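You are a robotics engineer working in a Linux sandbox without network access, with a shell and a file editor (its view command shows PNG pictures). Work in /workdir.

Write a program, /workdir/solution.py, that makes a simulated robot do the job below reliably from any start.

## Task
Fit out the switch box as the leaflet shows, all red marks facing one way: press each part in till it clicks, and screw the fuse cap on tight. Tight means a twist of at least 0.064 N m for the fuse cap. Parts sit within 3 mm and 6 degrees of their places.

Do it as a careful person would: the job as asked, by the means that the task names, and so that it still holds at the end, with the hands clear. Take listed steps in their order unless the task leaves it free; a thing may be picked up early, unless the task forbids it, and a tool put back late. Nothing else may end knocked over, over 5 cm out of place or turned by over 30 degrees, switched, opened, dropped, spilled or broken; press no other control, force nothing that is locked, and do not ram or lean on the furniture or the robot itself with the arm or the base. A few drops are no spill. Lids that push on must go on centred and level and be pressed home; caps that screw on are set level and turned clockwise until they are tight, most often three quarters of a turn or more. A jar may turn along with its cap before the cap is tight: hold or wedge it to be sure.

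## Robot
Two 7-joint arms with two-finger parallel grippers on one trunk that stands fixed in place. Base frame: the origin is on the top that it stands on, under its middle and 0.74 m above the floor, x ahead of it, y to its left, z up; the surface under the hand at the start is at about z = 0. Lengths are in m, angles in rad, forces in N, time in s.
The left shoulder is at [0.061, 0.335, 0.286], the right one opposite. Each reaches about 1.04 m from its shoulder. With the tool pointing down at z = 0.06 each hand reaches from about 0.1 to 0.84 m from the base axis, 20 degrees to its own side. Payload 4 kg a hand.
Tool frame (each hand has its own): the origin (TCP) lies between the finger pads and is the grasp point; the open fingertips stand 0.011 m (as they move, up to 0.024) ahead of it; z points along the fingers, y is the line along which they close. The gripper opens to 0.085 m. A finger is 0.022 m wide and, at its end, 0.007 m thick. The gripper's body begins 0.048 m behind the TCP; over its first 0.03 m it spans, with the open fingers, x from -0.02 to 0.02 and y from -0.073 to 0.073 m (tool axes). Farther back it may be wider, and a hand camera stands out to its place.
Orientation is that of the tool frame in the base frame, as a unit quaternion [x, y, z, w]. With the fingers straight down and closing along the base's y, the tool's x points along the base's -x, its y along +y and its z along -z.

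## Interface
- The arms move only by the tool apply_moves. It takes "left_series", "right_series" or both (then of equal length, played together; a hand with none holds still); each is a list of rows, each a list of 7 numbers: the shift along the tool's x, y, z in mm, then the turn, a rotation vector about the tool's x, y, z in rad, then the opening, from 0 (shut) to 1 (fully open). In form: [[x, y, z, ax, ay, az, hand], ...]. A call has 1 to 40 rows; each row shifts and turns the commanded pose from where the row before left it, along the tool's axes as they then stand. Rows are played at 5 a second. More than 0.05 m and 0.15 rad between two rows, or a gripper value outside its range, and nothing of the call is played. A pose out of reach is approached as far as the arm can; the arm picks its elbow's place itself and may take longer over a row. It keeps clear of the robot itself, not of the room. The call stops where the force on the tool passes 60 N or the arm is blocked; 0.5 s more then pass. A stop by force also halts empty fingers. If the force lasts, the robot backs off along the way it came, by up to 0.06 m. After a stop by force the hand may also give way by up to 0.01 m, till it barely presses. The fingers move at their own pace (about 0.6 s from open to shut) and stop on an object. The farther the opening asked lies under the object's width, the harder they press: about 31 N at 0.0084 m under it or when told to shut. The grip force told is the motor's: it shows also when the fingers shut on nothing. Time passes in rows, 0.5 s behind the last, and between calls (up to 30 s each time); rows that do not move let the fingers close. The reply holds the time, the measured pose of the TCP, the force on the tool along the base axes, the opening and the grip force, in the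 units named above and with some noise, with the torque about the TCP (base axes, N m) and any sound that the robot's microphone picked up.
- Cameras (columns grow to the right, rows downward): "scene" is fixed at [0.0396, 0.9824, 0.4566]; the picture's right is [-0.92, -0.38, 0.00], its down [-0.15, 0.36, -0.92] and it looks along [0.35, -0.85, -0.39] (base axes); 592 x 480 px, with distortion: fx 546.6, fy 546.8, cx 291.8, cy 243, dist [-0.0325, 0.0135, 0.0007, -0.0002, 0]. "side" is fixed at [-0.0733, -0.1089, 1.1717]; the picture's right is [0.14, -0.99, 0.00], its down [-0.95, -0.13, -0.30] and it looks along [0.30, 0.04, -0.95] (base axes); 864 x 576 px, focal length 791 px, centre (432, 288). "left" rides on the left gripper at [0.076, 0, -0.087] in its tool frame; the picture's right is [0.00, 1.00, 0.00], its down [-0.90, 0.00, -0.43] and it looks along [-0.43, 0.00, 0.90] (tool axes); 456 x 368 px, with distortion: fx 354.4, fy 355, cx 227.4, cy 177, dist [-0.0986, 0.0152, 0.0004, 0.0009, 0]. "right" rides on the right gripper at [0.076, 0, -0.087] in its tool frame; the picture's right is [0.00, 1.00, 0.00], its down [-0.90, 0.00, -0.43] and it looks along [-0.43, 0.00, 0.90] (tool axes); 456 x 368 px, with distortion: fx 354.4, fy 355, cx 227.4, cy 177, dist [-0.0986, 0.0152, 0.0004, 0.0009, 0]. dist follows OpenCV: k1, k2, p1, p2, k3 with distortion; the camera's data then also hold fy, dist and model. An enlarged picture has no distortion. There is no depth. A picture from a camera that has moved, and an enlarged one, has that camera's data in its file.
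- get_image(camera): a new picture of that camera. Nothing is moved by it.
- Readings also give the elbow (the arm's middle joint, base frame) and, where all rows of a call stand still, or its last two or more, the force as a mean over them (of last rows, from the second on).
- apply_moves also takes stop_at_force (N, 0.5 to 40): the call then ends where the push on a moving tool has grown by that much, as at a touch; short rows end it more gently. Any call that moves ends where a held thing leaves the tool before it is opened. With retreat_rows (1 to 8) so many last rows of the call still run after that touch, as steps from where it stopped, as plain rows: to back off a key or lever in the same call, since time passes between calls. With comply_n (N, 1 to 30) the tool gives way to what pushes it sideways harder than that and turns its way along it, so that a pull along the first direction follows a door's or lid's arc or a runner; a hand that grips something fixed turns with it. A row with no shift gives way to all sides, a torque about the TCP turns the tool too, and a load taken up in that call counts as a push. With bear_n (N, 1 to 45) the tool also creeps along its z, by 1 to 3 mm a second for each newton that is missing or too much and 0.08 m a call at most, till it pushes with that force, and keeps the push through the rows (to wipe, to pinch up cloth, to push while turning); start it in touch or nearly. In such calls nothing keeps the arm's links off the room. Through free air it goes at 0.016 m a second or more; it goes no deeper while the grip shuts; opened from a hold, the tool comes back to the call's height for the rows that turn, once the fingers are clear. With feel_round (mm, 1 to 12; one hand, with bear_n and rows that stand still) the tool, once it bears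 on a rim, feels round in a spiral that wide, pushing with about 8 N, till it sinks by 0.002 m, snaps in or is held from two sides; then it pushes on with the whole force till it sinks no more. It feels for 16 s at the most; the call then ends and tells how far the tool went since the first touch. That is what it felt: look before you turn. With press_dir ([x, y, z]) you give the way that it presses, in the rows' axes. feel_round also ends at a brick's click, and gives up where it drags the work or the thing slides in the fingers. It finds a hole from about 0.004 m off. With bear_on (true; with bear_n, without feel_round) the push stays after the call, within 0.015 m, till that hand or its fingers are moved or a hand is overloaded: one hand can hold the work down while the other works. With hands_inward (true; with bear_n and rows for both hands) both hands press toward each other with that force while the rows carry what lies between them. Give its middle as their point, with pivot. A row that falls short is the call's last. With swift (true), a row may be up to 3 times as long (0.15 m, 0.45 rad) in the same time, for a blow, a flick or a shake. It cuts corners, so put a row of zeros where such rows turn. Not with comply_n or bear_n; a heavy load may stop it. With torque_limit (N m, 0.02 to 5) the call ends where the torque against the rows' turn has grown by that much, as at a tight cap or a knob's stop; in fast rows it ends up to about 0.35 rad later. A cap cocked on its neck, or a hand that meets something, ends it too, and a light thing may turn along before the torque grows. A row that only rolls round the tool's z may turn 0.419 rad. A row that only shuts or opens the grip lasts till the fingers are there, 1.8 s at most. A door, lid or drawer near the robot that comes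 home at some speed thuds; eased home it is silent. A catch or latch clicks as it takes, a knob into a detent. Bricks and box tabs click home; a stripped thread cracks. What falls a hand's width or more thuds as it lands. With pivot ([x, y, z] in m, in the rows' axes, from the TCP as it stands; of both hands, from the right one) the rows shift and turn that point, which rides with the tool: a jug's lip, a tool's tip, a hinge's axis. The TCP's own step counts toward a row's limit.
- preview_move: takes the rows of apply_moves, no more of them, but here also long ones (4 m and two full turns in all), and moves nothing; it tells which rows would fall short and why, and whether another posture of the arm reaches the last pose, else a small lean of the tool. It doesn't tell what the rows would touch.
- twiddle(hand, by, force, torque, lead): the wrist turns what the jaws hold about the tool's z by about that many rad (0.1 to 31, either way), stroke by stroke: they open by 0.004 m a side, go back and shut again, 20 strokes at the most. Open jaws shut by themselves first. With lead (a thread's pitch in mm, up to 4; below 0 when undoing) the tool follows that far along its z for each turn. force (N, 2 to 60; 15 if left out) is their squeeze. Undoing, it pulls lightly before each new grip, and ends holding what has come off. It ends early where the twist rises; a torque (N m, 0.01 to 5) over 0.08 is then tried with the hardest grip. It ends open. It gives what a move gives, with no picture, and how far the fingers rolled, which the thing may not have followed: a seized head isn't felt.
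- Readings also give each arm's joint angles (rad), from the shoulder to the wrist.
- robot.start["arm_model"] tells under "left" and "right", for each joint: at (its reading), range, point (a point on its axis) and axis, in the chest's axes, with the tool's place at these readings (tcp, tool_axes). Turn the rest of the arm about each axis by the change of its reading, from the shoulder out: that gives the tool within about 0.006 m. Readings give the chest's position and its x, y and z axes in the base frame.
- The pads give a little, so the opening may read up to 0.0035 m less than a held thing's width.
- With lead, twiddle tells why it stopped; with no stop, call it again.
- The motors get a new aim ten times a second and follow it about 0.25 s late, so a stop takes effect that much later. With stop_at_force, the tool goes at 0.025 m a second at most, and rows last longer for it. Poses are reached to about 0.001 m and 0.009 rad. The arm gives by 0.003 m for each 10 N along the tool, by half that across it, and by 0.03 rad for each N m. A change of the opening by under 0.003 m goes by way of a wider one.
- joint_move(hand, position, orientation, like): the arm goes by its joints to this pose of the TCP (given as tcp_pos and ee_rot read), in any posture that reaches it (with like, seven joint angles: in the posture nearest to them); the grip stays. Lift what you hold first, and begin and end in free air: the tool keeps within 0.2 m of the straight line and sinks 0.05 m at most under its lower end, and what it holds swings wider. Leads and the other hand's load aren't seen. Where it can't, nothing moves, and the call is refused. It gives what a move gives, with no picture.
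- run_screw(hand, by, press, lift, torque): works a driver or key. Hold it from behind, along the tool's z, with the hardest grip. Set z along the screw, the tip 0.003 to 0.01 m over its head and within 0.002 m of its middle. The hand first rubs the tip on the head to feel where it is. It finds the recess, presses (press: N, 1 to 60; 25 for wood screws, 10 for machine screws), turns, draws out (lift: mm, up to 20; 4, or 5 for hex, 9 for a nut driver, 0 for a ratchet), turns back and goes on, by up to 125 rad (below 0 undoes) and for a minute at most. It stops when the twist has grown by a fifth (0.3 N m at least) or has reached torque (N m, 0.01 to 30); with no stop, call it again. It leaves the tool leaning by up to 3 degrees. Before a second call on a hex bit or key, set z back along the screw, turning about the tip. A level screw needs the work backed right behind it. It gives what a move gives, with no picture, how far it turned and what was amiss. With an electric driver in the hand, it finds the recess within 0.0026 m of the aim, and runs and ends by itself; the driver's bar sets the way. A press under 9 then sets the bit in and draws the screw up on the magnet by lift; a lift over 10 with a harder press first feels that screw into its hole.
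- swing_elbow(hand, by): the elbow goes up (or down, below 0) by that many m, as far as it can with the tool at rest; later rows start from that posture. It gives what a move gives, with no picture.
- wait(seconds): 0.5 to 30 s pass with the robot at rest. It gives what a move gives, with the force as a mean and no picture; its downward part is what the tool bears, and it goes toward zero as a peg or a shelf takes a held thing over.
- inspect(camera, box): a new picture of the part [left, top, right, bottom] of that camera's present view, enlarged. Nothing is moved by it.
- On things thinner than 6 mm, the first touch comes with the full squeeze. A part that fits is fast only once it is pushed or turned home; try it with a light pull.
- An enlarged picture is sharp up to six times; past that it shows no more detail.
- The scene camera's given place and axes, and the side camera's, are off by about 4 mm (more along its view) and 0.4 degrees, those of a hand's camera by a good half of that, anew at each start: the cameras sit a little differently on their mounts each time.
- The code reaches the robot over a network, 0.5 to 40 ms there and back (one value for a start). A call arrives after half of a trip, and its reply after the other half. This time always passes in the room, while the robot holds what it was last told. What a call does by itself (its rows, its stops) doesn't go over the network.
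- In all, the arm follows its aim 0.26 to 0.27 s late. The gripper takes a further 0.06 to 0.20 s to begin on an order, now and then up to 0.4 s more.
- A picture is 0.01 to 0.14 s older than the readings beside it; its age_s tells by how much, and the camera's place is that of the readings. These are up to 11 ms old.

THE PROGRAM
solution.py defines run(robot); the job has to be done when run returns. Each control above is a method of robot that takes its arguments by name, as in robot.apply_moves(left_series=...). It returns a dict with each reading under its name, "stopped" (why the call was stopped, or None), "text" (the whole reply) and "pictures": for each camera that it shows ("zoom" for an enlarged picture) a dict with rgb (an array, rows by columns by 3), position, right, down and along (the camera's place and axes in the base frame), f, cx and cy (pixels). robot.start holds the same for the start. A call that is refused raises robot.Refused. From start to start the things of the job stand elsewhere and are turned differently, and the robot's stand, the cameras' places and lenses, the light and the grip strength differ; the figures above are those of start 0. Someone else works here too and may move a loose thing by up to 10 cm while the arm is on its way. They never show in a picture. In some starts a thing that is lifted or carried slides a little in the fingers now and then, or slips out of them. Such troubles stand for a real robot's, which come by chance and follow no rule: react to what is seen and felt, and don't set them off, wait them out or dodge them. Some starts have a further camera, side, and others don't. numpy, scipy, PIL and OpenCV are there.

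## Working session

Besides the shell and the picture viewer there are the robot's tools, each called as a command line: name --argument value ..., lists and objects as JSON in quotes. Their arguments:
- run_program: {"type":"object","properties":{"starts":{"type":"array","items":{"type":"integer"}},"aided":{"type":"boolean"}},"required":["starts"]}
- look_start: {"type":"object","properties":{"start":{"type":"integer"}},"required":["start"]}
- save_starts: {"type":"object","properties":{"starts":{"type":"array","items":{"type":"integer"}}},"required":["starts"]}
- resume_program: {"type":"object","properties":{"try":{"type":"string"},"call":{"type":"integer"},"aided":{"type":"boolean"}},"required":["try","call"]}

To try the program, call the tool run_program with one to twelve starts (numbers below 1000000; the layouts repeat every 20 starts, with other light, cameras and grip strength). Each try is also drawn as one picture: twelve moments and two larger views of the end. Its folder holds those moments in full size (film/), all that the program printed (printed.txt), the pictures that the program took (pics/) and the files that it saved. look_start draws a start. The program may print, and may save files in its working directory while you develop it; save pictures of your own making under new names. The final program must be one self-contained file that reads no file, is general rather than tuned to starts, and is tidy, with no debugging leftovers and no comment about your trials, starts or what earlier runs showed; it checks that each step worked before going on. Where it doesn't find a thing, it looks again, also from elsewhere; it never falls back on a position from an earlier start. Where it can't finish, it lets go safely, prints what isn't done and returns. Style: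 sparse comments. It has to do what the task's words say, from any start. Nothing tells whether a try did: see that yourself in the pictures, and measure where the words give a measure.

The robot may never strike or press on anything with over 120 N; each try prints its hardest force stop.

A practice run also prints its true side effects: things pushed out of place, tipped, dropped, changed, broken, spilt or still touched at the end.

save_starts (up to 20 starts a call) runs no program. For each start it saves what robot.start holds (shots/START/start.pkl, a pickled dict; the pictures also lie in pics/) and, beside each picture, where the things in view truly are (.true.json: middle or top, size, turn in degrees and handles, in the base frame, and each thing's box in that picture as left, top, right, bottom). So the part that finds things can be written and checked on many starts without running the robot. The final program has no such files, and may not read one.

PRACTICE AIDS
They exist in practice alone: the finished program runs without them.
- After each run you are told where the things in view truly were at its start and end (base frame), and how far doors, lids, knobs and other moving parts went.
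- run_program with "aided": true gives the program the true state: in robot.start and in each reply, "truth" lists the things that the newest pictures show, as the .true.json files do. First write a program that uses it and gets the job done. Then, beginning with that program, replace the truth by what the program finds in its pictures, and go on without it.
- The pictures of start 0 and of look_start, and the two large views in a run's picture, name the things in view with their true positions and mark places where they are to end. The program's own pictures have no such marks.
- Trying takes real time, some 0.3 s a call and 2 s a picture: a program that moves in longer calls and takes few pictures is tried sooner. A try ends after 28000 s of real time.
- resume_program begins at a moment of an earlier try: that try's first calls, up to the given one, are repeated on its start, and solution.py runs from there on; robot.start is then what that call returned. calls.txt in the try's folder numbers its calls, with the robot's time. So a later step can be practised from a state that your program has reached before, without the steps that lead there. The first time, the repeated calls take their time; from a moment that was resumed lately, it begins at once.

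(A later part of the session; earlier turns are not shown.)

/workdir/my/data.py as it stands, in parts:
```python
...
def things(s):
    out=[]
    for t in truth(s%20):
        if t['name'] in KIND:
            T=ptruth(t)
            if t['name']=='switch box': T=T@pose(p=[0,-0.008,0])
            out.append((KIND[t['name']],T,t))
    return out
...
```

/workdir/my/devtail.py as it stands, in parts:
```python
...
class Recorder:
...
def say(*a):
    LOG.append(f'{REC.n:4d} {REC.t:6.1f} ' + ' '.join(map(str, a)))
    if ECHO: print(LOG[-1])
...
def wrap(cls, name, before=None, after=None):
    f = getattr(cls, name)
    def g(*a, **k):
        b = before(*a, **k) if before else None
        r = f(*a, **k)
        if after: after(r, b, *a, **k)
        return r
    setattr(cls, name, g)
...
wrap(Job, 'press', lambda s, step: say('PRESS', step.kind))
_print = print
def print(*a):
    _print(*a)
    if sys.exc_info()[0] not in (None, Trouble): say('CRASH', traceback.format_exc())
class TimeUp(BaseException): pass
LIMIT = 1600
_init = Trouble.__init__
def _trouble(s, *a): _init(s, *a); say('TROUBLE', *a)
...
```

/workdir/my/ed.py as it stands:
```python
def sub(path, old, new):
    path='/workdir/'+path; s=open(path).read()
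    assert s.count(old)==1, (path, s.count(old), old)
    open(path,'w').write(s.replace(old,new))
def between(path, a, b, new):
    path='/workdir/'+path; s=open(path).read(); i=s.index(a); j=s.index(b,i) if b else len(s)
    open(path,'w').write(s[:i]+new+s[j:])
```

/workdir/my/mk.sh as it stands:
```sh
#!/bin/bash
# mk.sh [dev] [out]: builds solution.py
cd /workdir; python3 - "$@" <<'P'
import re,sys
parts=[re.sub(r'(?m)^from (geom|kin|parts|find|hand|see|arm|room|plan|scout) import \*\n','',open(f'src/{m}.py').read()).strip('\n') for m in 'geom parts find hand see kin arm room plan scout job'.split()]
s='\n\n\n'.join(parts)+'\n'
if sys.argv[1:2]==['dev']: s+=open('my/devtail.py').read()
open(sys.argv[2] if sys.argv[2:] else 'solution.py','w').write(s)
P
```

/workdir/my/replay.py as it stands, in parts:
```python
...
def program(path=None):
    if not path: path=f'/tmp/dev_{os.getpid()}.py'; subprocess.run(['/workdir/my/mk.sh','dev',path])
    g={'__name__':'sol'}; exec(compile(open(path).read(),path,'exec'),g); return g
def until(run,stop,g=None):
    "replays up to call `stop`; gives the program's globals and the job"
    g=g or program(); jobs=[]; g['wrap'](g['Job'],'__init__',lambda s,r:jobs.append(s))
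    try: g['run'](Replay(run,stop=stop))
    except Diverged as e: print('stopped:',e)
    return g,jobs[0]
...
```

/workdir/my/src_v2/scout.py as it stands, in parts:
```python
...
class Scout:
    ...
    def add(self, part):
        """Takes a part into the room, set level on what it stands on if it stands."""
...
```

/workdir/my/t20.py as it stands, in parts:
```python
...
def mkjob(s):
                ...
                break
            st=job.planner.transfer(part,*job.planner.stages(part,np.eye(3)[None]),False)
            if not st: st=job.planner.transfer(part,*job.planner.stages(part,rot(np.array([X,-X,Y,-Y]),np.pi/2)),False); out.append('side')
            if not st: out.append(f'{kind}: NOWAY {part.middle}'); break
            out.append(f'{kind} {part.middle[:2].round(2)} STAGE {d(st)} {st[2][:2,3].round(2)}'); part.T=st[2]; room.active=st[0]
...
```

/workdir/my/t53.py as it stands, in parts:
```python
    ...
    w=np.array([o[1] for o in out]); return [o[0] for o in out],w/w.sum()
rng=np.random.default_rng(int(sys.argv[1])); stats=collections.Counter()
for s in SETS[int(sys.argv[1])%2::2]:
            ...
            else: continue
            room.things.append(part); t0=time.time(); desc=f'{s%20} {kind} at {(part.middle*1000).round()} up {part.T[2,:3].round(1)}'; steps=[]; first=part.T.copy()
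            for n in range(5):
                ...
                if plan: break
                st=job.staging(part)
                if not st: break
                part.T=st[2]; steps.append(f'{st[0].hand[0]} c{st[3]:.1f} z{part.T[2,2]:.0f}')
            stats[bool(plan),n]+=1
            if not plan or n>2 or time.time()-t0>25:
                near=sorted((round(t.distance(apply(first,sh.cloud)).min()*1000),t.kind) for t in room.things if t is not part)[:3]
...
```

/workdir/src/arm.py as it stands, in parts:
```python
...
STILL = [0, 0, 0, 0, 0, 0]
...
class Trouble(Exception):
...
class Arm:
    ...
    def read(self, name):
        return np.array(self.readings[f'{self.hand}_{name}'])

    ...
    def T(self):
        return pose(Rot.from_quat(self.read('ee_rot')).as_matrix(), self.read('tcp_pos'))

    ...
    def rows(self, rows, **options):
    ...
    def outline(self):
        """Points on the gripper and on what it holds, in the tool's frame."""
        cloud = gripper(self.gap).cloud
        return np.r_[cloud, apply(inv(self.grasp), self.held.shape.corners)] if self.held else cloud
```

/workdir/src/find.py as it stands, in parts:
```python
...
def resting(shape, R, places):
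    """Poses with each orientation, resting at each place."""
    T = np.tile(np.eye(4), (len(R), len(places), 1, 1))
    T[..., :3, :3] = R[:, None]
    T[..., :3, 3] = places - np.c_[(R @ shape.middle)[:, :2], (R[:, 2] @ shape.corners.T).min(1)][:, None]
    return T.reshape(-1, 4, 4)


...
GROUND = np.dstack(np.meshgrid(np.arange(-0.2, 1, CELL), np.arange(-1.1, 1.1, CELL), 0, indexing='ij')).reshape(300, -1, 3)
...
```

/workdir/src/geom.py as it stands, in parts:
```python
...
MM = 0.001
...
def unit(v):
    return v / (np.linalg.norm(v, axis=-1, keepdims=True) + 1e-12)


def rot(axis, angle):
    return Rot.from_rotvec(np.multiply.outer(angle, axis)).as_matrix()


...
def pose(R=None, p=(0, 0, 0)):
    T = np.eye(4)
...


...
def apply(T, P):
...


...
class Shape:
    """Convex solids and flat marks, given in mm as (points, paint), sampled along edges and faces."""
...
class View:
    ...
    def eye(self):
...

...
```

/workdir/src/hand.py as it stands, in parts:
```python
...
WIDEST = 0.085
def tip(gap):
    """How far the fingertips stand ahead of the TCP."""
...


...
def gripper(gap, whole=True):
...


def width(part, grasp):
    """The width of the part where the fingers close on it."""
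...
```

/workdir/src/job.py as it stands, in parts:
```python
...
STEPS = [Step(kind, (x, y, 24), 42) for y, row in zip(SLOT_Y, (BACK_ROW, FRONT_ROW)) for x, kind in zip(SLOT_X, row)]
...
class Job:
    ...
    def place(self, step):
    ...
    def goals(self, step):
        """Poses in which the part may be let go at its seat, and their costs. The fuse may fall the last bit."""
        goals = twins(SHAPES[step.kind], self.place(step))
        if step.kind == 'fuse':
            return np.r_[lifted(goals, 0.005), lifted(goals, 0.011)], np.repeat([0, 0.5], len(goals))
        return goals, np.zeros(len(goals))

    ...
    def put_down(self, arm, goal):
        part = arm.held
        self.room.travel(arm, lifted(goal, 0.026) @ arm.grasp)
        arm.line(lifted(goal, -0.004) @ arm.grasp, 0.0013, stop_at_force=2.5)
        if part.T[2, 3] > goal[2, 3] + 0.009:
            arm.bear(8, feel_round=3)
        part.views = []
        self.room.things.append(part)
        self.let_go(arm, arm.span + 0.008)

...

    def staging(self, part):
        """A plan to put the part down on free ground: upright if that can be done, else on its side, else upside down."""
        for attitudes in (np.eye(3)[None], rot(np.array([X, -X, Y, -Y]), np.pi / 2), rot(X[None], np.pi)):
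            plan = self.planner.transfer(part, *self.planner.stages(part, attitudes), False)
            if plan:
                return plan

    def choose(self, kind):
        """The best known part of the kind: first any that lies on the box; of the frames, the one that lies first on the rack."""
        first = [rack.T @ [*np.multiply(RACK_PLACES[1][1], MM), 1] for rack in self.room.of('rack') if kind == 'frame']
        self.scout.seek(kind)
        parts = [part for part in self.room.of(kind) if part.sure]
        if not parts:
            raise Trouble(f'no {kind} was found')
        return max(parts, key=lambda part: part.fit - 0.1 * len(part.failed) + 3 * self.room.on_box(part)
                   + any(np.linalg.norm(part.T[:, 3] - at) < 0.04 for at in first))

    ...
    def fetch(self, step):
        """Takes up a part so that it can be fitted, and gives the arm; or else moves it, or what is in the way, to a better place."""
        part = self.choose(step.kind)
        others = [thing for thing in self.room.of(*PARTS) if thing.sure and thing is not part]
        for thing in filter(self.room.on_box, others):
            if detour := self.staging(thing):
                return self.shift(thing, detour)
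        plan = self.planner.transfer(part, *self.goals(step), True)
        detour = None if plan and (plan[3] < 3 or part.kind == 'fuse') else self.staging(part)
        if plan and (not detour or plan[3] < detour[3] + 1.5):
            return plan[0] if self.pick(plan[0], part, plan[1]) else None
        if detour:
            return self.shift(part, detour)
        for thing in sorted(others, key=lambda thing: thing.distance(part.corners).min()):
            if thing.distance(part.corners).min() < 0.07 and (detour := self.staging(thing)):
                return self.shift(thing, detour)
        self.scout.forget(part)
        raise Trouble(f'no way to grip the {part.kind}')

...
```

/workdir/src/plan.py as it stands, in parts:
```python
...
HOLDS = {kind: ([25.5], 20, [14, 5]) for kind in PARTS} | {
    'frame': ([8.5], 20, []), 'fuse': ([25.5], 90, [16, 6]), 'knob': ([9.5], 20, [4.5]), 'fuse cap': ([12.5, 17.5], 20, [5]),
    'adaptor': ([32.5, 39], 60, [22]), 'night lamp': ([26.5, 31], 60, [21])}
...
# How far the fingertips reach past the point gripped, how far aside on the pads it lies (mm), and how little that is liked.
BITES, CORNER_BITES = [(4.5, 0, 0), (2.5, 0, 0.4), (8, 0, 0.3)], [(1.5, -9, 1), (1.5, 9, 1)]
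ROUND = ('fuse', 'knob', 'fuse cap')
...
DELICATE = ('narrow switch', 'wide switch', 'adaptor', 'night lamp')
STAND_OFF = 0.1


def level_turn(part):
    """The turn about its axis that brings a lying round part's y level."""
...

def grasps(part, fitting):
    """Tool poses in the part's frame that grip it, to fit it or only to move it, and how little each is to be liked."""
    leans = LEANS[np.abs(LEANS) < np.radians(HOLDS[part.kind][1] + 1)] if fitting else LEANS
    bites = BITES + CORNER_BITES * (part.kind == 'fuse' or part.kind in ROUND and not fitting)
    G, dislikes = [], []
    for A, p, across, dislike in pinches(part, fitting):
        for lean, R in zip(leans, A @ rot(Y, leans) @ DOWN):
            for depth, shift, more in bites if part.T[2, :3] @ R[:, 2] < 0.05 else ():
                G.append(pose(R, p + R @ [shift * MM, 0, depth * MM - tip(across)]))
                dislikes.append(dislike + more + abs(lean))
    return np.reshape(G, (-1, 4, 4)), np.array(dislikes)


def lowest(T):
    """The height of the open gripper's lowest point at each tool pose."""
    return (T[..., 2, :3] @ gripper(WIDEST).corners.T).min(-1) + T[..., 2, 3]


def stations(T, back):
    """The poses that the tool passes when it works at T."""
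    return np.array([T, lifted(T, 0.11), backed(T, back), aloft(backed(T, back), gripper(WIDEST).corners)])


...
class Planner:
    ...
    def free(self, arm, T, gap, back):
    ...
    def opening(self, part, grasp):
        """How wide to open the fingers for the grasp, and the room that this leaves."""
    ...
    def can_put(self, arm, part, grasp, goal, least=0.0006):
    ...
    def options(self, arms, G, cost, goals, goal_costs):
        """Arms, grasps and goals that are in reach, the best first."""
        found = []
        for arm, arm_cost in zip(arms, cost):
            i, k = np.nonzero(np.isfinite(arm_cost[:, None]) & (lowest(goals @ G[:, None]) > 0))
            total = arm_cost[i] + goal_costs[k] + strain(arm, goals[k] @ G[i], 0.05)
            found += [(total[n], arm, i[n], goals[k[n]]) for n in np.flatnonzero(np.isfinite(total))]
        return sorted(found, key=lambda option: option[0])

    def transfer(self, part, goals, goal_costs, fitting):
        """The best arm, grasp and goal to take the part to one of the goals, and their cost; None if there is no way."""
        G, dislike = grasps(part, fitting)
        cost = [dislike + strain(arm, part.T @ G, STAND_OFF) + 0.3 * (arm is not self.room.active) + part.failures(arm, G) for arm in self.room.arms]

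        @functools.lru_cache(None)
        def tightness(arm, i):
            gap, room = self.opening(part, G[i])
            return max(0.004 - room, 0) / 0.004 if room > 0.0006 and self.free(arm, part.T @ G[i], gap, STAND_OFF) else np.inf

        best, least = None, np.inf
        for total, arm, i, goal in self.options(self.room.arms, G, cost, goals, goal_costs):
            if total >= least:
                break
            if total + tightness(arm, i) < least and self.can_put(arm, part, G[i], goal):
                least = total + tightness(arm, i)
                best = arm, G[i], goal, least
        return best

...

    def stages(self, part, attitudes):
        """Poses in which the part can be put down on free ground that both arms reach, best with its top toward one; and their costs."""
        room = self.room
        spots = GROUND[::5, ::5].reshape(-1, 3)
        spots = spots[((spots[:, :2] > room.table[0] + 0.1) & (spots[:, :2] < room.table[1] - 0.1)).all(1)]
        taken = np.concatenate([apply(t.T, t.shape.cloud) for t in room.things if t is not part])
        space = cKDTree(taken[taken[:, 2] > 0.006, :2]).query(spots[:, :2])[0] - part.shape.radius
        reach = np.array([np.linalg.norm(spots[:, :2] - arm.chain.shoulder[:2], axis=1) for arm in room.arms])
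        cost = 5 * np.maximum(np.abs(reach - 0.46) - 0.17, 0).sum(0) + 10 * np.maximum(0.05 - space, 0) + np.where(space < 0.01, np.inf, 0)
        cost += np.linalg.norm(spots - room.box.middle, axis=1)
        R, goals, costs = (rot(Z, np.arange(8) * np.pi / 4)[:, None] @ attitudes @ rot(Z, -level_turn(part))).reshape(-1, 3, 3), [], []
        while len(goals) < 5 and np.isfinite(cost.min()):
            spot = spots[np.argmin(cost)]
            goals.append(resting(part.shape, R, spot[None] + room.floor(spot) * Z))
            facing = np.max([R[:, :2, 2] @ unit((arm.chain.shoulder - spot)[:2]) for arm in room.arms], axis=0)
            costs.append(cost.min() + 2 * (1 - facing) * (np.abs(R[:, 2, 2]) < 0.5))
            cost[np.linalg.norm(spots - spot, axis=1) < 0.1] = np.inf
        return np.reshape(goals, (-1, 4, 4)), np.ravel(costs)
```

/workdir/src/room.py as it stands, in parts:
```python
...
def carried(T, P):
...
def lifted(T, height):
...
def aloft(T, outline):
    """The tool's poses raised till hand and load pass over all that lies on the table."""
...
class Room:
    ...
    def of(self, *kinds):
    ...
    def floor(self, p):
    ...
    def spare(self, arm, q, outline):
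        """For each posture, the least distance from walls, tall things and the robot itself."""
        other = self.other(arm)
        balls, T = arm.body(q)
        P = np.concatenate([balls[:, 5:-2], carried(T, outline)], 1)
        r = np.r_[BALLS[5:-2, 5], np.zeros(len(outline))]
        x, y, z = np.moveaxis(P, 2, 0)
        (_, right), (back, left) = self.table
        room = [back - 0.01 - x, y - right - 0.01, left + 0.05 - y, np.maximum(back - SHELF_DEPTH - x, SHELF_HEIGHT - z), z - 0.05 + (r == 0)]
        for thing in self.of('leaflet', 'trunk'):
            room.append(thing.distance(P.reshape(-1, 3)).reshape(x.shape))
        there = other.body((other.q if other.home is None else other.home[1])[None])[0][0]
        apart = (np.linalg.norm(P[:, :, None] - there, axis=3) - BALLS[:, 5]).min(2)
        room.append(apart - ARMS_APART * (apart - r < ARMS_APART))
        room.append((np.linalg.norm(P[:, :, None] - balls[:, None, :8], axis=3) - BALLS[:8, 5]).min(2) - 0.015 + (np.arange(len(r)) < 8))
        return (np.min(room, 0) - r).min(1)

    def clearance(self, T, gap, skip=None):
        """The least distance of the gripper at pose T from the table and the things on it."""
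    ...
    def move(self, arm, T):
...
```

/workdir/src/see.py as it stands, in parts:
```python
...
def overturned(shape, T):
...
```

```bash
cd /workdir/my && export OMP_NUM_THREADS=1 OPENBLAS_NUM_THREADS=1 && cat > t52.py <<'E'
from t20 import *
np.set_printoptions(precision=1,suppress=True,linewidth=200)
job=mkjob(int(sys.argv[1])); room=job.room; P=job.planner
part=room.of('knob')[0]; goals,costs=P.stages(part,rot(Y,np.pi/2)[None]); part.T=goals[3]
G,dis=grasps(part,False); T=part.T@G; up=P.stages(part,np.eye(3)[None])[0]
for i in np.flatnonzero((np.abs(T[:,2,1])<0.01)&(np.abs(G[:,2,1])<0.01)&(G[:,2,2]<-0.4)&(T[:,2,2]<-0.4)&(T[:,2,0]>0)):
    a=width(part,G[i]); print('tilt %.0f lean %.0f'%(np.degrees(np.arccos(-T[i,2,2])),np.degrees(np.arccos(-G[i,2,2]))),G[i,:3,3]*1000,'w %.0f'%(a*1000),'pick %.1f'%(P.opening(part,G[i])[1]*1000),[bool(P.free(arm,T[i],a,0.1)) for arm in room.arms],'put %.1f'%(room.clearance(up[0]@G[i],a,part)*1000), sum(P.can_put(room.arms[0],part,G[i],g) for g in up))
E
python3 t52.py 21 | grep -v "pick -" | head -20
```

```text
tilt 30 lean 60 [-16.7   0.   19.1] w 30 pick 5.7 [False, True] put -25.1 0
tilt 30 lean 60 [-18.4   0.   20.1] w 30 pick 7.4 [False, True] put -24.1 0
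tilt 30 lean 60 [-13.7   0.   17.4] w 30 pick 2.7 [False, True] put -26.9 0
tilt 30 lean 60 [-14.8   0.   28.4] w 30 pick 3.8 [False, True] put -15.8 0
tilt 30 lean 60 [-23.8   0.   12.8] w 30 pick 10.1 [False, True] put -31.4 0
tilt 45 lean 45 [-13.6   0.   23.1] w 30 pick 4.1 [False, False] put -11.8 0
tilt 45 lean 45 [-15.    0.   24.5] w 30 pick 4.9 [False, False] put -13.2 0
tilt 45 lean 45 [-11.1   0.   20.6] w 30 pick 1.6 [False, False] put -11.0 0
tilt 45 lean 45 [-22.1   0.   18.9] w 30 pick 10.1 [False, False] put -12.6 0
tilt 60 lean 30 [-18.9   0.   24.3] w 30 pick 0.4 [False, False] put -1.8 0
tilt 30 lean 60 [-16.7   0.   14.1] w 30 pick 5.7 [False, True] put -30.1 0
tilt 30 lean 60 [-18.4   0.   15.1] w 30 pick 7.4 [False, True] put -29.1 0
tilt 30 lean 60 [-13.7   0.   12.4] w 30 pick 2.7 [False, True] put -31.9 0
tilt 30 lean 60 [-14.8   0.   23.4] w 30 pick 3.8 [False, True] put -20.8 0
tilt 30 lean 60 [-23.8   0.    7.8] w 30 pick 10.1 [False, True] put -36.4 0
tilt 45 lean 45 [-13.6   0.   18.1] w 30 pick 4.1 [False, False] put -11.0 0
tilt 45 lean 45 [-15.    0.   19.5] w 30 pick 5.5 [False, False] put -11.0 0
tilt 45 lean 45 [-11.1   0.   15.6] w 30 pick 1.6 [False, False] put -10.3 0
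tilt 45 lean 45 [-22.1   0.   13.9] w 30 pick 10.1 [False, False] put -11.9 0
tilt 60 lean 30 [-18.9   0.   19.3] w 30 pick 1.5 [False, False] put -6.8 0
```

```bash
cd /workdir/my && export OMP_NUM_THREADS=1 OPENBLAS_NUM_THREADS=1 && python3 - <<'E'
from ed import *
between('src/plan.py', "    def stages(self, part, attitudes):", None, '''    def stages(self, part, tilts):
        """Poses, tilted by any of the angles, in which the part can be put down on free ground that both arms reach, and their costs."""
        room, rng = self.room, np.random.default_rng(len(part.failed))
        spots = GROUND[::5, ::5].reshape(-1, 3)
        spots = spots[((spots[:, :2] > room.table[0] + 0.1) & (spots[:, :2] < room.table[1] - 0.1)).all(1)]
        taken = np.concatenate([apply(t.T, t.shape.cloud) for t in room.things if t is not part])
        space = cKDTree(taken[taken[:, 2] > 0.006, :2]).query(spots[:, :2])[0] - part.shape.radius
        reach = np.array([np.linalg.norm(spots[:, :2] - arm.chain.shoulder[:2], axis=1) for arm in room.arms])
        cost = 5 * np.maximum(np.abs(reach - 0.46) - 0.17, 0).sum(0) + 10 * np.maximum(0.06 - space, 0) + np.where(space < 0.01, np.inf, 0)
        cost += np.linalg.norm(spots - room.box.middle, axis=1)
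        attitudes = np.unique([rot(axis, np.radians(tilt)).round(9) for tilt in tilts for axis in (X, -X, Y, -Y)], axis=0)
        R, goals, costs = (rot(Z, np.arange(8) * np.pi / 4)[:, None] @ attitudes @ rot(Z, -level_turn(part))).reshape(-1, 3, 3), [], []
        while len(goals) < 4 and np.isfinite(cost.min()):
            spot = spots[np.argmin(cost)]
            goals.append(resting(part.shape, R, spot[None] + room.floor(spot) * Z))
            costs.append(cost.min() + (np.abs(R[:, 2]).max(1) < 0.99) + rng.uniform(0, 0.3 * len(part.failed), len(R)))
            cost[np.linalg.norm(spots - spot, axis=1) < 0.1] = np.inf
        return np.reshape(goals, (-1, 4, 4)), np.ravel(costs)

    def staging(self, part):
        """A plan to put the part down on free ground: upright, else on its side, else upside down. It may rock the last bit."""
        for tilts in ((0,) if part.kind in TOP_HEAVY else (0, 20), (90, 105), (180,)):
            if plan := self.transfer(part, *self.stages(part, tilts), False):
                return plan
''')
sub('src/plan.py', "STAND_OFF = 0.1\n", "TOP_HEAVY = ('fuse', 'adaptor', 'night lamp')\nSTAND_OFF = 0.1\n")
between('src/job.py', "    def staging(self, part):", "    def choose(", "")
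s=open('/workdir/src/job.py').read().replace('self.staging(','self.planner.staging('); open('/workdir/src/job.py','w').write(s)
sub('src/job.py', "        part.views = []\n", "        part.views, part.looks, part.sure = [], 0, part.upright\n")
sub('src/room.py', "z - 0.05 + (r == 0)", "z - 0.03 + (r == 0)")
sub('my/t53.py', "st=job.staging(part)", "st=job.planner.staging(part); part.failed.append((None,None))")
sub('my/t53.py', "part.T=st[2]; steps", "part.T=snap(part,st[2]); steps")
sub('my/t53.py', "rng=np.random.default_rng(int", '''def snap(part,T):
    up=T[2,:3]; want=Z*np.sign(up[2]) if abs(up[2])>0.7 else unit(up*(X+Y))
    R=T[:3,:3]@Rot.align_vectors([up],[want])[0].as_matrix(); p=apply(T,part.shape.middle)*(X+Y)
    return resting(part.shape,R[None],p[None]+job.room.floor(p)*Z)[0]
rng=np.random.default_rng(int''')
sub('my/t53.py', "            room.things.append(part); t0", "            if kind=='fuse' and part.T[:3,2]@(2*Z-unit(part.middle))<0: part.T=overturned(sh,part.T)\n            room.things.append(part); t0")
sub('my/t53.py', "n>2 or time.time()-t0>25", "n>2 or time.time()-t0>40")
sub('my/t20.py', "            st=job.planner.transfer(part,*job.planner.stages(part,np.eye(3)[None]),False)\n            if not st: st=job.planner.transfer(part,*job.planner.stages(part,rot(np.array([X,-X,Y,-Y]),np.pi/2)),False); out.append('side')\n", "            st=job.planner.staging(part)\n")
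E
python3 - <<'E'
import sys,cProfile,pstats
sys.argv=['x']
from t20 import *
job=mkjob(21); room=job.room; P=job.planner
for kind in ('knob','two-pin socket','fuse'):
    part=room.of(kind)[0]; part.T=resting(part.shape,rot(X,np.pi if kind!='fuse' else 1.57)[None],np.array([[0.26,0,0]]))[0]
    pr=cProfile.Profile(); pr.enable(); t0=time.time(); st=P.staging(part); pr.disable(); print(kind,st and st[3],time.time()-t0)
    s=pstats.Stats(pr); print([(k[2],v[0],round(v[3],1)) for k,v in sorted(s.stats.items(),key=lambda kv:-kv[1][3])[:12]])
E
```

```text
knob 5.996704764292437 5.71384334564209
[('staging', 1, 5.7), ('transfer', 2, 5.7), ('clearance', 1376, 3.2), ('tightness', 555, 3.1), ('opening', 555, 2.9), ('options', 2, 1.9), ("<method 'reduce' of 'numpy.ufunc' objects>", 170264, 1.3), ('solve', 56, 1.1), ('strain', 8, 1.1), ('lowest', 4, 0.9), ("<method 'min' of 'numpy.ndarray' objects>", 103683, 0.9), ('_amin', 103774, 0.8)]
two-pin socket 5.484722536844835 3.696587562561035
[('staging', 1, 3.7), ('transfer', 2, 3.7), ('options', 2, 1.8), ('tightness', 314, 1.6), ('clearance', 633, 1.6), ('opening', 314, 1.6), ('lowest', 4, 1.0), ("<method 'reduce' of 'numpy.ufunc' objects>", 79957, 1.0), ('strain', 8, 0.8), ("<method 'min' of 'numpy.ndarray' objects>", 47934, 0.7), ('_amin', 48038, 0.7), ('solve', 10, 0.5)]
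fuse None 18.94265604019165
[('staging', 1, 18.9), ('transfer', 3, 18.9), ('tightness', 2646, 14.6), ('opening', 2646, 14.6), ('clearance', 5292, 14.4), ('distance', 169168, 4.8), ("<method 'reduce' of 'numpy.ufunc' objects>", 688897, 4.0), ('options', 3, 3.4), ("<method 'reduceat' of 'numpy.ufunc' objects>", 169168, 2.7), ("<method 'min' of 'numpy.ndarray' objects>", 428281, 2.2), ('strain', 12, 2.2), ('_amin', 428320, 2.0)]
```

```bash
cd /workdir/my && export OMP_NUM_THREADS=1 OPENBLAS_NUM_THREADS=1 && python3 - <<'E'
from ed import *
sub('src/plan.py', '''            for depth, shift, more in bites if part.T[2, :3] @ R[:, 2] < 0.05 else ():
                G.append(pose(R, p + R @ [shift * MM, 0, depth * MM - tip(across)]))
                dislikes.append(dislike + more + abs(lean))
''', '''            up = part.T[2, :3] @ R
            for depth, shift, more in bites:
                if up[2] < 0.05 and part.T[2] @ [*p, 1] + (up[0] * shift + up[2] * depth - 11 * abs(up[0])) * MM > max(part.bottom - 0.002, 0):
                    G.append(pose(R, p + R @ [shift * MM, 0, depth * MM - tip(across)]))
                    dislikes.append(dislike + more + abs(lean))
''')
sub('src/plan.py', "> max(part.bottom - 0.002, 0):", "> floor:")
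sub('src/plan.py', "def grasps(part, fitting):", "def grasps(part, fitting, floor):")
sub('src/plan.py', "G, dislike = grasps(part, fitting)", "G, dislike = grasps(part, fitting, self.room.floor(part.middle))")
sub('src/plan.py', "(lowest(goals @ G[:, None]) > 0)", "(lowest(goals, G) > 0)")
between('src/plan.py', "def lowest(", "def stations(", '''def lowest(goals, G):
    """The height of the open gripper's lowest point, for each grasp and each of the part's poses."""
    ups, like = np.unique(goals[:, 2].round(5), axis=0, return_inverse=True)
    return (carried(G, gripper(WIDEST).corners) @ ups[:, :3].T + ups[:, 3]).min(1)[:, like.ravel()]


''')
E
(timeout 570 python3 t53.py 0 > /tmp/a.txt 2>&1 & timeout 570 python3 t53.py 1 > /tmp/b.txt 2>&1; wait); cat /tmp/a.txt /tmp/b.txt
```

```text
OK 2 fuse at [395.  64.  45.] up [-0.8  0.6  0. ] ['l c3.9 z0', 'l c4.0 z0', 'l c4.2 z0', 'l c5.2 z1'] [(0, 'box'), (53, 'tray'), (93, 'leaflet')] 25s
FAIL 5 adaptor at [ 104. -440.   22.] up [ 0.7 -0.3  0.7] [] [(41, 'arm base'), (82, 'tray'), (123, 'rack')] 17s
FAIL 5 adaptor at [ 160. -397.   20.] up [-0.9  0.   0.4] [] [(23, 'tray'), (33, 'arm base'), (73, 'rack')] 11s
FAIL 11 narrow switch at [284. -84.  12.] up [1.  0.  0.1] [] [(3, 'night lamp'), (8, 'box'), (66, 'two-pin socket')] 15s
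OK 18 fuse at [ 195. -236.   60.] up [-0.8  0.6  0. ] ['l c3.8 z0', 'l c3.8 z0', 'l c4.0 z0', 'l c5.4 z1'] [(0, 'box'), (101, 'arm base'), (121, 'tray')] 25s
FAIL 1 adaptor at [507.  58.  21.] up [ 0. -1.  0.] [] [(1, 'box'), (14, 'leaflet'), (94, 'tray')] 18s
FAIL 7 narrow switch at [387.  10.  12.] up [-1.   0.   0.1] [] [(5, 'box'), (7, 'tray'), (39, 'frame')] 16s
FAIL 7 fuse at [267.  64.   3.] up [ 0.2 -1.   0. ] [] [(3, 'box'), (68, 'tray'), (109, 'rack')] 8s
FAIL 13 fuse at [ 179. -349.    3.] up [-1.  -0.2  0. ] [] [(19, 'tray'), (23, 'adaptor'), (55, 'arm base')] 9s
```

```bash
cd /workdir/my && export OMP_NUM_THREADS=1 OPENBLAS_NUM_THREADS=1 && cat > t52.py <<'E'
from t20 import *
np.set_printoptions(precision=1,suppress=True,linewidth=200)
for s in map(int,sys.argv[1:]):
  job=mkjob(s); room=job.room; P=job.planner
  for step in STEPS[:10]:
    part=room.of(step.kind)[0]; room.things.remove(part); sh=part.shape; seat=np.array(step.seat)
    room.box.shape=Shape(room.box.shape.solids+[(p+seat,c) for p,c in sh.solids],room.box.shape.marks+[(p+seat,c) for p,c in sh.marks],2)
  step=STEPS[10]; part=room.of('fuse')[0]; goals,costs=P.stages(part,(90,)); out=[]
  for k in (0,32):
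    for a in range(0,360,45):
        part.T=resting(part.shape,(rot(Z,np.radians(a))@rot(Y,np.pi/2))[None],(apply(goals[k],part.shape.middle)*(X+Y))[None]+room.floor(goals[k,:3,3])*Z)[0]
        plan=P.transfer(part,*job.goals(step),True)
        out.append(f"{a}:"+(f"{plan[0].hand[0]}{np.degrees(np.arccos(-plan[1][2,2])):.0f}/{plan[3]:.1f}" if plan else '-'))
    print(s,part.middle*1000,*out); out=[]
G,dis=grasps(part,True,0); T=part.T@G; gs=job.goals(step)[0]
for i in np.flatnonzero((np.abs(T[:,2,1])<0.01)&(G[:,2,2]<-0.2)):
    a=width(part,G[i]); print('tilt %.0f lean %.0f'%(np.degrees(np.arccos(-T[i,2,2])),np.degrees(np.arccos(-G[i,2,2]))),'cam',T[i,2,0]>0,'pick %.1f'%(P.opening(part,G[i])[1]*1000),'put',max(room.clearance(g@G[i],a,part) for g in gs).round(4),[sum(P.can_put(arm,part,G[i],g) for g in gs) for arm in room.arms])
E
python3 t52.py 22 38 20
```

```text
22 [340.  220.    7.1] 0:- 45:l30/4.3 90:l45/4.9 135:- 180:- 225:r45/5.0 270:- 315:l45/4.8
22 [ 440.  -100.     3.1] 0:- 45:- 90:- 135:- 180:- 225:- 270:- 315:-
38 [ 420.  -180.     3.1] 0:- 45:- 90:- 135:- 180:- 225:- 270:- 315:-
38 [260.   20.    7.1] 0:l45/4.7 45:l30/4.7 90:- 135:- 180:- 225:- 270:l45/4.9 315:l45/5.1
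20 [200.    0.    3.1] 0:- 45:- 90:- 135:- 180:- 225:- 270:- 315:-
20 [360.  220.    7.1] 0:- 45:- 90:- 135:- 180:- 225:- 270:- 315:-
tilt 90 lean 0 cam False pick -87.9 put 0.011 [np.int64(24), np.int64(22)]
tilt 82 lean 8 cam False pick -67.3 put 0.009 [np.int64(24), np.int64(22)]
tilt 74 lean 16 cam False pick -50.2 put 0.0072 [np.int64(24), np.int64(22)]
tilt 60 lean 30 cam False pick -17.8 put 0.0055 [np.int64(14), np.int64(17)]
tilt 45 lean 45 cam False pick 0.6 put 0.003 [np.int64(6), np.int64(6)]
tilt 30 lean 60 cam False pick 0.7 put 0.0 [0, 0]
tilt 15 lean 75 cam False pick -1.8 put 0.0012 [np.int64(0), np.int64(1)]
tilt 15 lean 75 cam False pick 1.1 put -0.0019 [0, 0]
tilt 15 lean 75 cam False pick -1.8 put 0.0086 [np.int64(2), np.int64(1)]
tilt 90 lean 0 cam True pick -59.5 put 0.011 [np.int64(24), np.int64(22)]
tilt 82 lean 8 cam True pick -64.6 put 0.009 [np.int64(24), np.int64(22)]
tilt 74 lean 16 cam True pick -44.1 put 0.0072 [np.int64(24), np.int64(22)]
tilt 15 lean 75 cam True pick -1.8 put 0.0012 [np.int64(0), np.int64(0)]
tilt 15 lean 75 cam True pick -1.8 put 0.0084 [np.int64(2), np.int64(0)]
tilt 15 lean 75 cam True pick 1.1 put -0.0044 [0, 0]
tilt 30 lean 60 cam True pick 0.7 put 0.0 [0, 0]
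tilt 45 lean 45 cam True pick 0.6 put 0.003 [np.int64(7), np.int64(5)]
tilt 60 lean 30 cam True pick 0.6 put 0.0055 [np.int64(15), np.int64(18)]
```

```bash
cd /workdir/my && export OMP_NUM_THREADS=1 OPENBLAS_NUM_THREADS=1 && python3 - <<'E'
from ed import *
sub('src/plan.py', "[(1.5, -9, 1), (1.5, 9, 1)]", "[(1.4, -9.3, 1), (1.4, 9.3, 1)]")
sub('src/plan.py', "'fuse': ([25.5], 90, [16, 6])", "'fuse': ([25.5, 28], 90, [16, 5])")
sub('src/job.py', "return np.r_[lifted(goals, 0.005), lifted(goals, 0.011)], np.repeat([0, 0.5], len(goals))", "return np.concatenate([lifted(goals, h) for h in (0.005, 0.01, 0.015)]), np.repeat([0, 0.4, 1], len(goals))")
E
python3 t52.py 22 38 20 | head -6
```

```text
22 [340.  220.    7.1] 0:l60/5.5 45:l30/4.3 90:l45/4.7 135:- 180:r60/5.7 225:r45/4.9 270:l60/5.5 315:l45/4.7
22 [ 440.  -100.     3.1] 0:- 45:l60/5.5 90:l60/5.5 135:r60/5.8 180:l60/5.5 225:l45/4.7 270:r45/5.0 315:r60/5.8
38 [ 420.  -180.     3.1] 0:- 45:r60/6.1 90:l30/4.3 135:l30/4.6 180:- 225:- 270:r45/5.4 315:r60/5.8
38 [260.   20.    7.1] 0:l45/4.5 45:l45/4.5 90:- 135:r60/5.8 180:l60/5.5 225:l60/5.4 270:l45/4.7 315:r30/4.9
20 [200.    0.    3.1] 0:l60/5.5 45:l60/5.5 90:r60/5.8 135:r60/5.8 180:- 225:l30/4.1 270:l45/4.9 315:l60/5.9
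20 [360.  220.    7.1] 0:l60/5.5 45:l30/4.2 90:l45/4.7 135:- 180:r60/5.9 225:r30/4.4 270:l45/4.9 315:l45/4.7
```

```bash
cd /workdir/my && python3 - <<'E'
from ed import *
sub('my/devtail.py', "_print = print\n", '''wrap(Job, 'tighten', lambda s, step: say('TIGHTEN'), lambda r, b, s, step: say('tight', s.turned))
import re
START = int((re.findall(r'start(\\d+)', os.environ.get('DEV_RUN', os.getcwd())) or [0])[-1])
DICE, DROPPED = np.random.default_rng(START), set()
def test_drop(r, b, job, arm, part, G):
    """Practice only: lets the part go on the way, to exercise the recovery."""
    n = len(job.todo)
    if not r or not 1000 <= START < 2000 or n in DROPPED: return
    DROPPED.add(n)
    if DICE.random() > (0.3 if n > 7 else 0.4 if n > 5 else 0.75): return
    a, tilt = DICE.choice([0, DICE.uniform(), DICE.uniform(), 1]), DICE.normal(0, 0.2, 3) * (X + Y) * (DICE.random() < 0.6)
    T = pose(Rot.from_rotvec(tilt).as_matrix() @ arm.aim[:3, :3], arm.aim[:3, 3] + a * (job.place(job.todo[0])[:3, 3] - arm.held.middle) * (X + Y))
    with contextlib.suppress(Trouble): job.room.move(arm, aloft(T, arm.outline()))
    if not arm.holding: raise Trouble('slip')
    say('DROP', part.kind, arm.held.middle * 1000)
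    arm.robot.apply_moves(**{arm.hand + '_series': [[0, 0, 0, 0, 0, 0, min((arm.gap + 0.012) / WIDEST, 1)]]})
    arm.rows([STILL])
wrap(Job, 'pick', after=test_drop)
_print = print
''')
sub('my/devtail.py', "LIMIT = 1600\n", "LIMIT = 3600 if 1000 <= START < 2000 else 2000\n")
sub('my/replay.py', "    g=g or program(); jobs=[]", "    os.environ['DEV_RUN']=run; g=g or program(); jobs=[]")
E
cd /workdir; tail -1 runs/028_start70/log.txt; my/mk.sh dev
```

```text
 533  988.0 end cpu 86 rss 401 /workdir/runs/028_start70
```

run_program --starts '[98,81]' --aided true

```text
start 98: the program ran to its end; ended at 1175 s after 616 calls; force stops 0; side effects: none; picture: runs/029_start98/film.png
truly, at the start (base frame, m): switch box middle [0.237, -0.251, 0.021], turned 5.0 degrees; pilot lamp module middle [0.217, -0.119, 0.017], turned -75.0 degrees; narrow switch module middle [0.209, 0.28, 0.012], turned -104.0 degrees; three-pin socket module middle [0.378, 0.083, 0.019], turned -51.0 degrees; fan regulator module middle [0.36, 0.185, 0.025], turned 99.0 degrees; fuse holder module middle [0.11, -0.096, 0.018], turned -15.0 degrees; narrow switch module middle [0.312, 0.275, 0.017], turned 25.0 degrees; two-pin socket module middle [0.134, 0.006, 0.015], turned 85.0 degrees; wide switch module middle [0.086, 0.166, 0.017], turned 87.0 degrees; trim frame middle [0.336, -0.48, 0.016], turned -90.0 degrees; trim frame middle [0.421, -0.48, 0.016], turned -90.0 degrees; regulator knob middle [0.276, -0.571, 0.013], turned 167.0 degrees; fuse cap middle [0.199, -0.629, 0.014], turned -34.0 degrees; three-pin adaptor middle [0.262, -0.504, 0.03], turned 157.0 degrees; plug-in night lamp middle [0.332, -0.751, 0.031], turned -172.0 degrees; switch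 box leaflet middle [0.576, -0.215, 0.133], turned -90.0 degrees
truly, at the end (base frame, m): switch box middle [0.237, -0.25, 0.021], turned 5.0 degrees; pilot lamp module middle [0.171, -0.222, 0.041], turned 5.0 degrees; narrow switch module middle [0.204, -0.304, 0.041], turned 5.0 degrees; three-pin socket module middle [0.234, -0.216, 0.039], turned 5.0 degrees; fan regulator module middle [0.283, -0.212, 0.045], turned 5.0 degrees; fuse holder module middle [0.179, -0.306, 0.042], turned 5.0 degrees; narrow switch module middle [0.196, -0.22, 0.041], turned 4.0 degrees; two-pin socket module middle [0.241, -0.3, 0.039], turned -175.0 degrees; wide switch module middle [0.291, -0.296, 0.041], turned 5.0 degrees; trim frame middle [0.234, -0.216, 0.047], turned -174.0 degrees; trim frame middle [0.241, -0.3, 0.047], turned 6.0 degrees; regulator knob middle [0.283, -0.212, 0.063], turned 6.0 degrees; fuse cap middle [0.179, -0.306, 0.064], turned 36.0 degrees; three-pin adaptor middle [0.234, -0.216, 0.062], turned 5.0 degrees; plug-in night lamp middle [0.242, -0.3, 0.07], turned -175.0 degrees; blue parts tray middle [0.321, 0.09, 0.008], turned -90.0 degrees
The switch box is fitted out.
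 616 1175.3 end cpu 120 rss 443 /workdir/runs/029_start98

start 81: the program ran to its end; ended at 875 s after 515 calls; force stops 0; side effects: none; picture: runs/029_start81/film.png
truly, at the start (base frame, m): switch box middle [0.41, 0.077, 0.021], turned -88.0 degrees; pilot lamp module middle [0.159, 0.128, 0.017], turned 142.0 degrees; narrow switch module middle [0.362, 0.309, 0.021], turned -44.0 degrees; three-pin socket module middle [0.492, 0.41, 0.019], turned 94.0 degrees; fan regulator module middle [0.387, 0.463, 0.025], turned -136.0 degrees; fuse holder module middle [0.453, 0.486, 0.022], turned -151.0 degrees; narrow switch module middle [0.226, 0.398, 0.021], turned -173.0 degrees; two-pin socket module middle [0.251, 0.286, 0.019], turned -1.0 degrees; wide switch module middle [0.268, 0.108, 0.017], turned -138.0 degrees; trim frame middle [0.386, -0.18, 0.016], turned -90.0 degrees; trim frame middle [0.471, -0.18, 0.016], turned -90.0 degrees; regulator knob middle [0.374, -0.424, 0.009], turned -173.0 degrees; fuse cap middle [0.624, -0.372, 0.01], turned 44.0 degrees; three-pin adaptor middle [0.146, -0.009, 0.024], turned 14.0 degrees; plug-in night lamp middle [0.266, -0.171, 0.029], turned -180.0 degrees; blue parts tray middle [0.371, -0.22, 0.012], turned -90.0 degrees
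truly, at the end (base frame, m): switch box middle [0.411, 0.077, 0.021], turned -88.0 degrees; pilot lamp module middle [0.442, 0.141, 0.041], turned 92.0 degrees; narrow switch module middle [0.359, 0.112, 0.041], turned -88.0 degrees; three-pin socket module middle [0.444, 0.078, 0.039], turned -88.0 degrees; fan regulator module middle [0.446, 0.028, 0.045], turned -88.0 degrees; fuse holder module middle [0.358, 0.137, 0.042], turned 92.0 degrees; narrow switch module middle [0.443, 0.116, 0.041], turned -88.0 degrees; two-pin socket module middle [0.361, 0.075, 0.039], turned 93.0 degrees; wide switch module middle [0.363, 0.025, 0.041], turned -88.0 degrees; trim frame middle [0.444, 0.078, 0.047], turned -88.0 degrees; trim frame middle [0.361, 0.075, 0.047], turned -88.0 degrees; regulator knob middle [0.446, 0.028, 0.063], turned -88.0 degrees; fuse cap middle [0.358, 0.137, 0.064], turned 115.0 degrees; three-pin adaptor middle [0.445, 0.078, 0.062], turned -88.0 degrees; plug-in night lamp middle [0.361, 0.075, 0.069], turned 93.0 degrees; blue parts tray middle [0.371, -0.22, 0.012], turned -90.0 degrees
The switch box is fitted out.
 515  875.4 end cpu 67 rss 560 /workdir/runs/029_start81
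```

```bash
cd /workdir; for r in 029_start98 029_start81; do grep -E "calib|TROUBLE|DOUBT|STAGE|PUT|PRESS|CRASH|REFUSED" runs/$r/log.txt | cut -c1-170; sed -n '/TIGHTEN/,/== adaptor/p' runs/$r/log.txt | cut -c1-190; done
```

```text
  31   73.8 calib right [-0.7 -0.9 -2.9] [ 0.  -0.  -0.3] box [ 237.3 -258.4    0. ] yaw 5.9 tilt 0.0 sup 0.93 gain 1.286 1.216 1.167
  42  103.8 calib left [-0.6  0.9 -2.1] [ 0.1 -0.   0.4] box [ 237.6 -258.4   -0. ] yaw 4.9 tilt 0.0 sup 0.91 gain 1.174 1.125 1.101
 248  427.3 plan STAGE None
 248  427.3 plan STAGE right cost 3.1 lean 105 goal [348.   28.   16.1]
 260  458.9 PUT narrow switch [348.   28.   16.1] yaw 0.0 tilt 90.0
 273  481.5 plan STAGE right cost 3.2 lean 60 goal [ 420. -180.    0.]
 284  505.8 PUT narrow switch [ 420. -180.    0.] yaw 90.0 tilt 0.0
 315  569.9 plan STAGE left cost 0.4 lean 0 goal [280.  40.   4.]
 325  588.7 PUT two-pin socket [280.  40.   4.] yaw 45.0 tilt 0.0
 446  782.5 PRESS fuse
 479  842.1 plan STAGE right cost 0.2 lean 0 goal [ 420. -180.    0.]
 489  862.1 PUT fuse cap [ 420. -180.    0.] yaw 45.0 tilt 0.0
 573 1093.1 plan STAGE right cost 0.9 lean 8 goal [280.  40.   4.]
 583 1111.0 PUT night lamp [280.  40.   4.] yaw -45.0 tilt 0.0
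 519  912.7 TIGHTEN
 522  920.2 box [ 0.1 -0.2 -0. ] [ 0.  -0.   0.2] sup 0.73 3032
 524  923.4    apply l {'stop_at_force': 4} [ 179.  -305.9   88.1] F [0.1, 0.1, 0.9] gap 0.0346 
 527  939.8    twidd l  [ 179.  -305.9   87.6] F [0.4, -0.3, -0.1] gap 0.0331 fingers rolled: 2.007 / strokes: 3
 530  957.5    twidd l  [ 179.  -305.8   87.9] F [-1.0, 0.7, 0.4] gap 0.0331 fingers rolled: 2.007 / strokes: 3
 533  975.3    twidd l  [ 178.8 -306.    87.9] F [-0.5, 0.0, 0.3] gap 0.0331 fingers rolled: 2.007 / strokes: 3
 536  992.8    twidd l  [ 179.4 -305.8   86.9] F [-0.3, -0.5, 0.0] gap 0.0323 fingers rolled: 2.007 / strokes: 3
 539 1010.5    twidd l  [ 178.7 -305.8   87.3] F [-0.3, -0.2, -0.6] gap 0.0323 fingers rolled: 2.007 / strokes: 3
 542 1027.8    twidd l  [ 179.1 -306.    87.8] F [-0.7, 1.0, -0.2] gap 0.0323 fingers rolled: 2.007 / strokes: 3
 545 1042.9    twidd l  [ 179.5 -305.7   88.3] F [0.1, -0.5, -0.2] gap 0.0327 fingers rolled: 0.367 / strokes: 2 / stopped: the twist at the wrist rose to the torque asked for
 548 1046.2 tight 12.408999999999999
 548 1046.2 == adaptor
  31   72.7 calib right [ 0.7 -0.3 -3.7] [ 0.2 -0.2 -0.1] box [402.6  76.4   0.1] yaw -87.8 tilt 0.0 sup 0.84 gain 1.08 1.047 1.01
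  40  107.3 calib left [ 1.7 -1.2 -1.5] [0.2 0.2 0.3] box [401.9  76.2   0.1] yaw -88.1 tilt 0.0 sup 0.88 gain 1.052 1.059 1.077
 336  547.2 PRESS fuse
 370  595.1 PRESS knob
 379  610.8 PRESS fan regulator
 461  787.1 PRESS adaptor
 471  805.6 PRESS frame
 481  820.6 PRESS three-pin socket
 408  650.5 TIGHTEN
 411  656.0 box [-0.3 -0.6  0. ] [-0.  0. -0.] sup 0.69 3204
 413  659.2    apply r {'stop_at_force': 4} [358.4 136.4  87.5] F [0.5, -0.5, -0.6] gap 0.0336 
 416  668.8    twidd r  [358.6 137.2  87.4] F [0.6, -0.3, -0.1] gap 0.0329 fingers rolled: 2.007 / strokes: 2
 419  681.6    twidd r  [358.  137.3  87.2] F [-1.0, -0.2, 0.8] gap 0.0329 fingers rolled: 2.007 / strokes: 2
 422  694.5    twidd r  [358.2 136.8  87.2] F [-0.2, 0.0, -0.1] gap 0.0326 fingers rolled: 2.007 / strokes: 2
 425  707.4    twidd r  [358.  137.1  87.1] F [0.3, -0.7, -0.6] gap 0.0326 fingers rolled: 2.007 / strokes: 2
 428  720.2    twidd r  [358.4 136.4  87.9] F [-0.5, -1.1, -0.4] gap 0.0326 fingers rolled: 2.007 / strokes: 2
 431  733.1    twidd r  [358.6 137.   87.5] F [-0.6, 0.9, 0.4] gap 0.0331 fingers rolled: 2.007 / strokes: 2
 434  750.2    twidd r  [358.4 136.7  88.3] F [-0.1, -0.7, 0.3] gap 0.0325 fingers rolled: 0.367 / strokes: 2 / stopped: the twist at the wrist rose to the torque asked for
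 437  753.5 tight 12.408999999999999
 437  753.5 == adaptor
```

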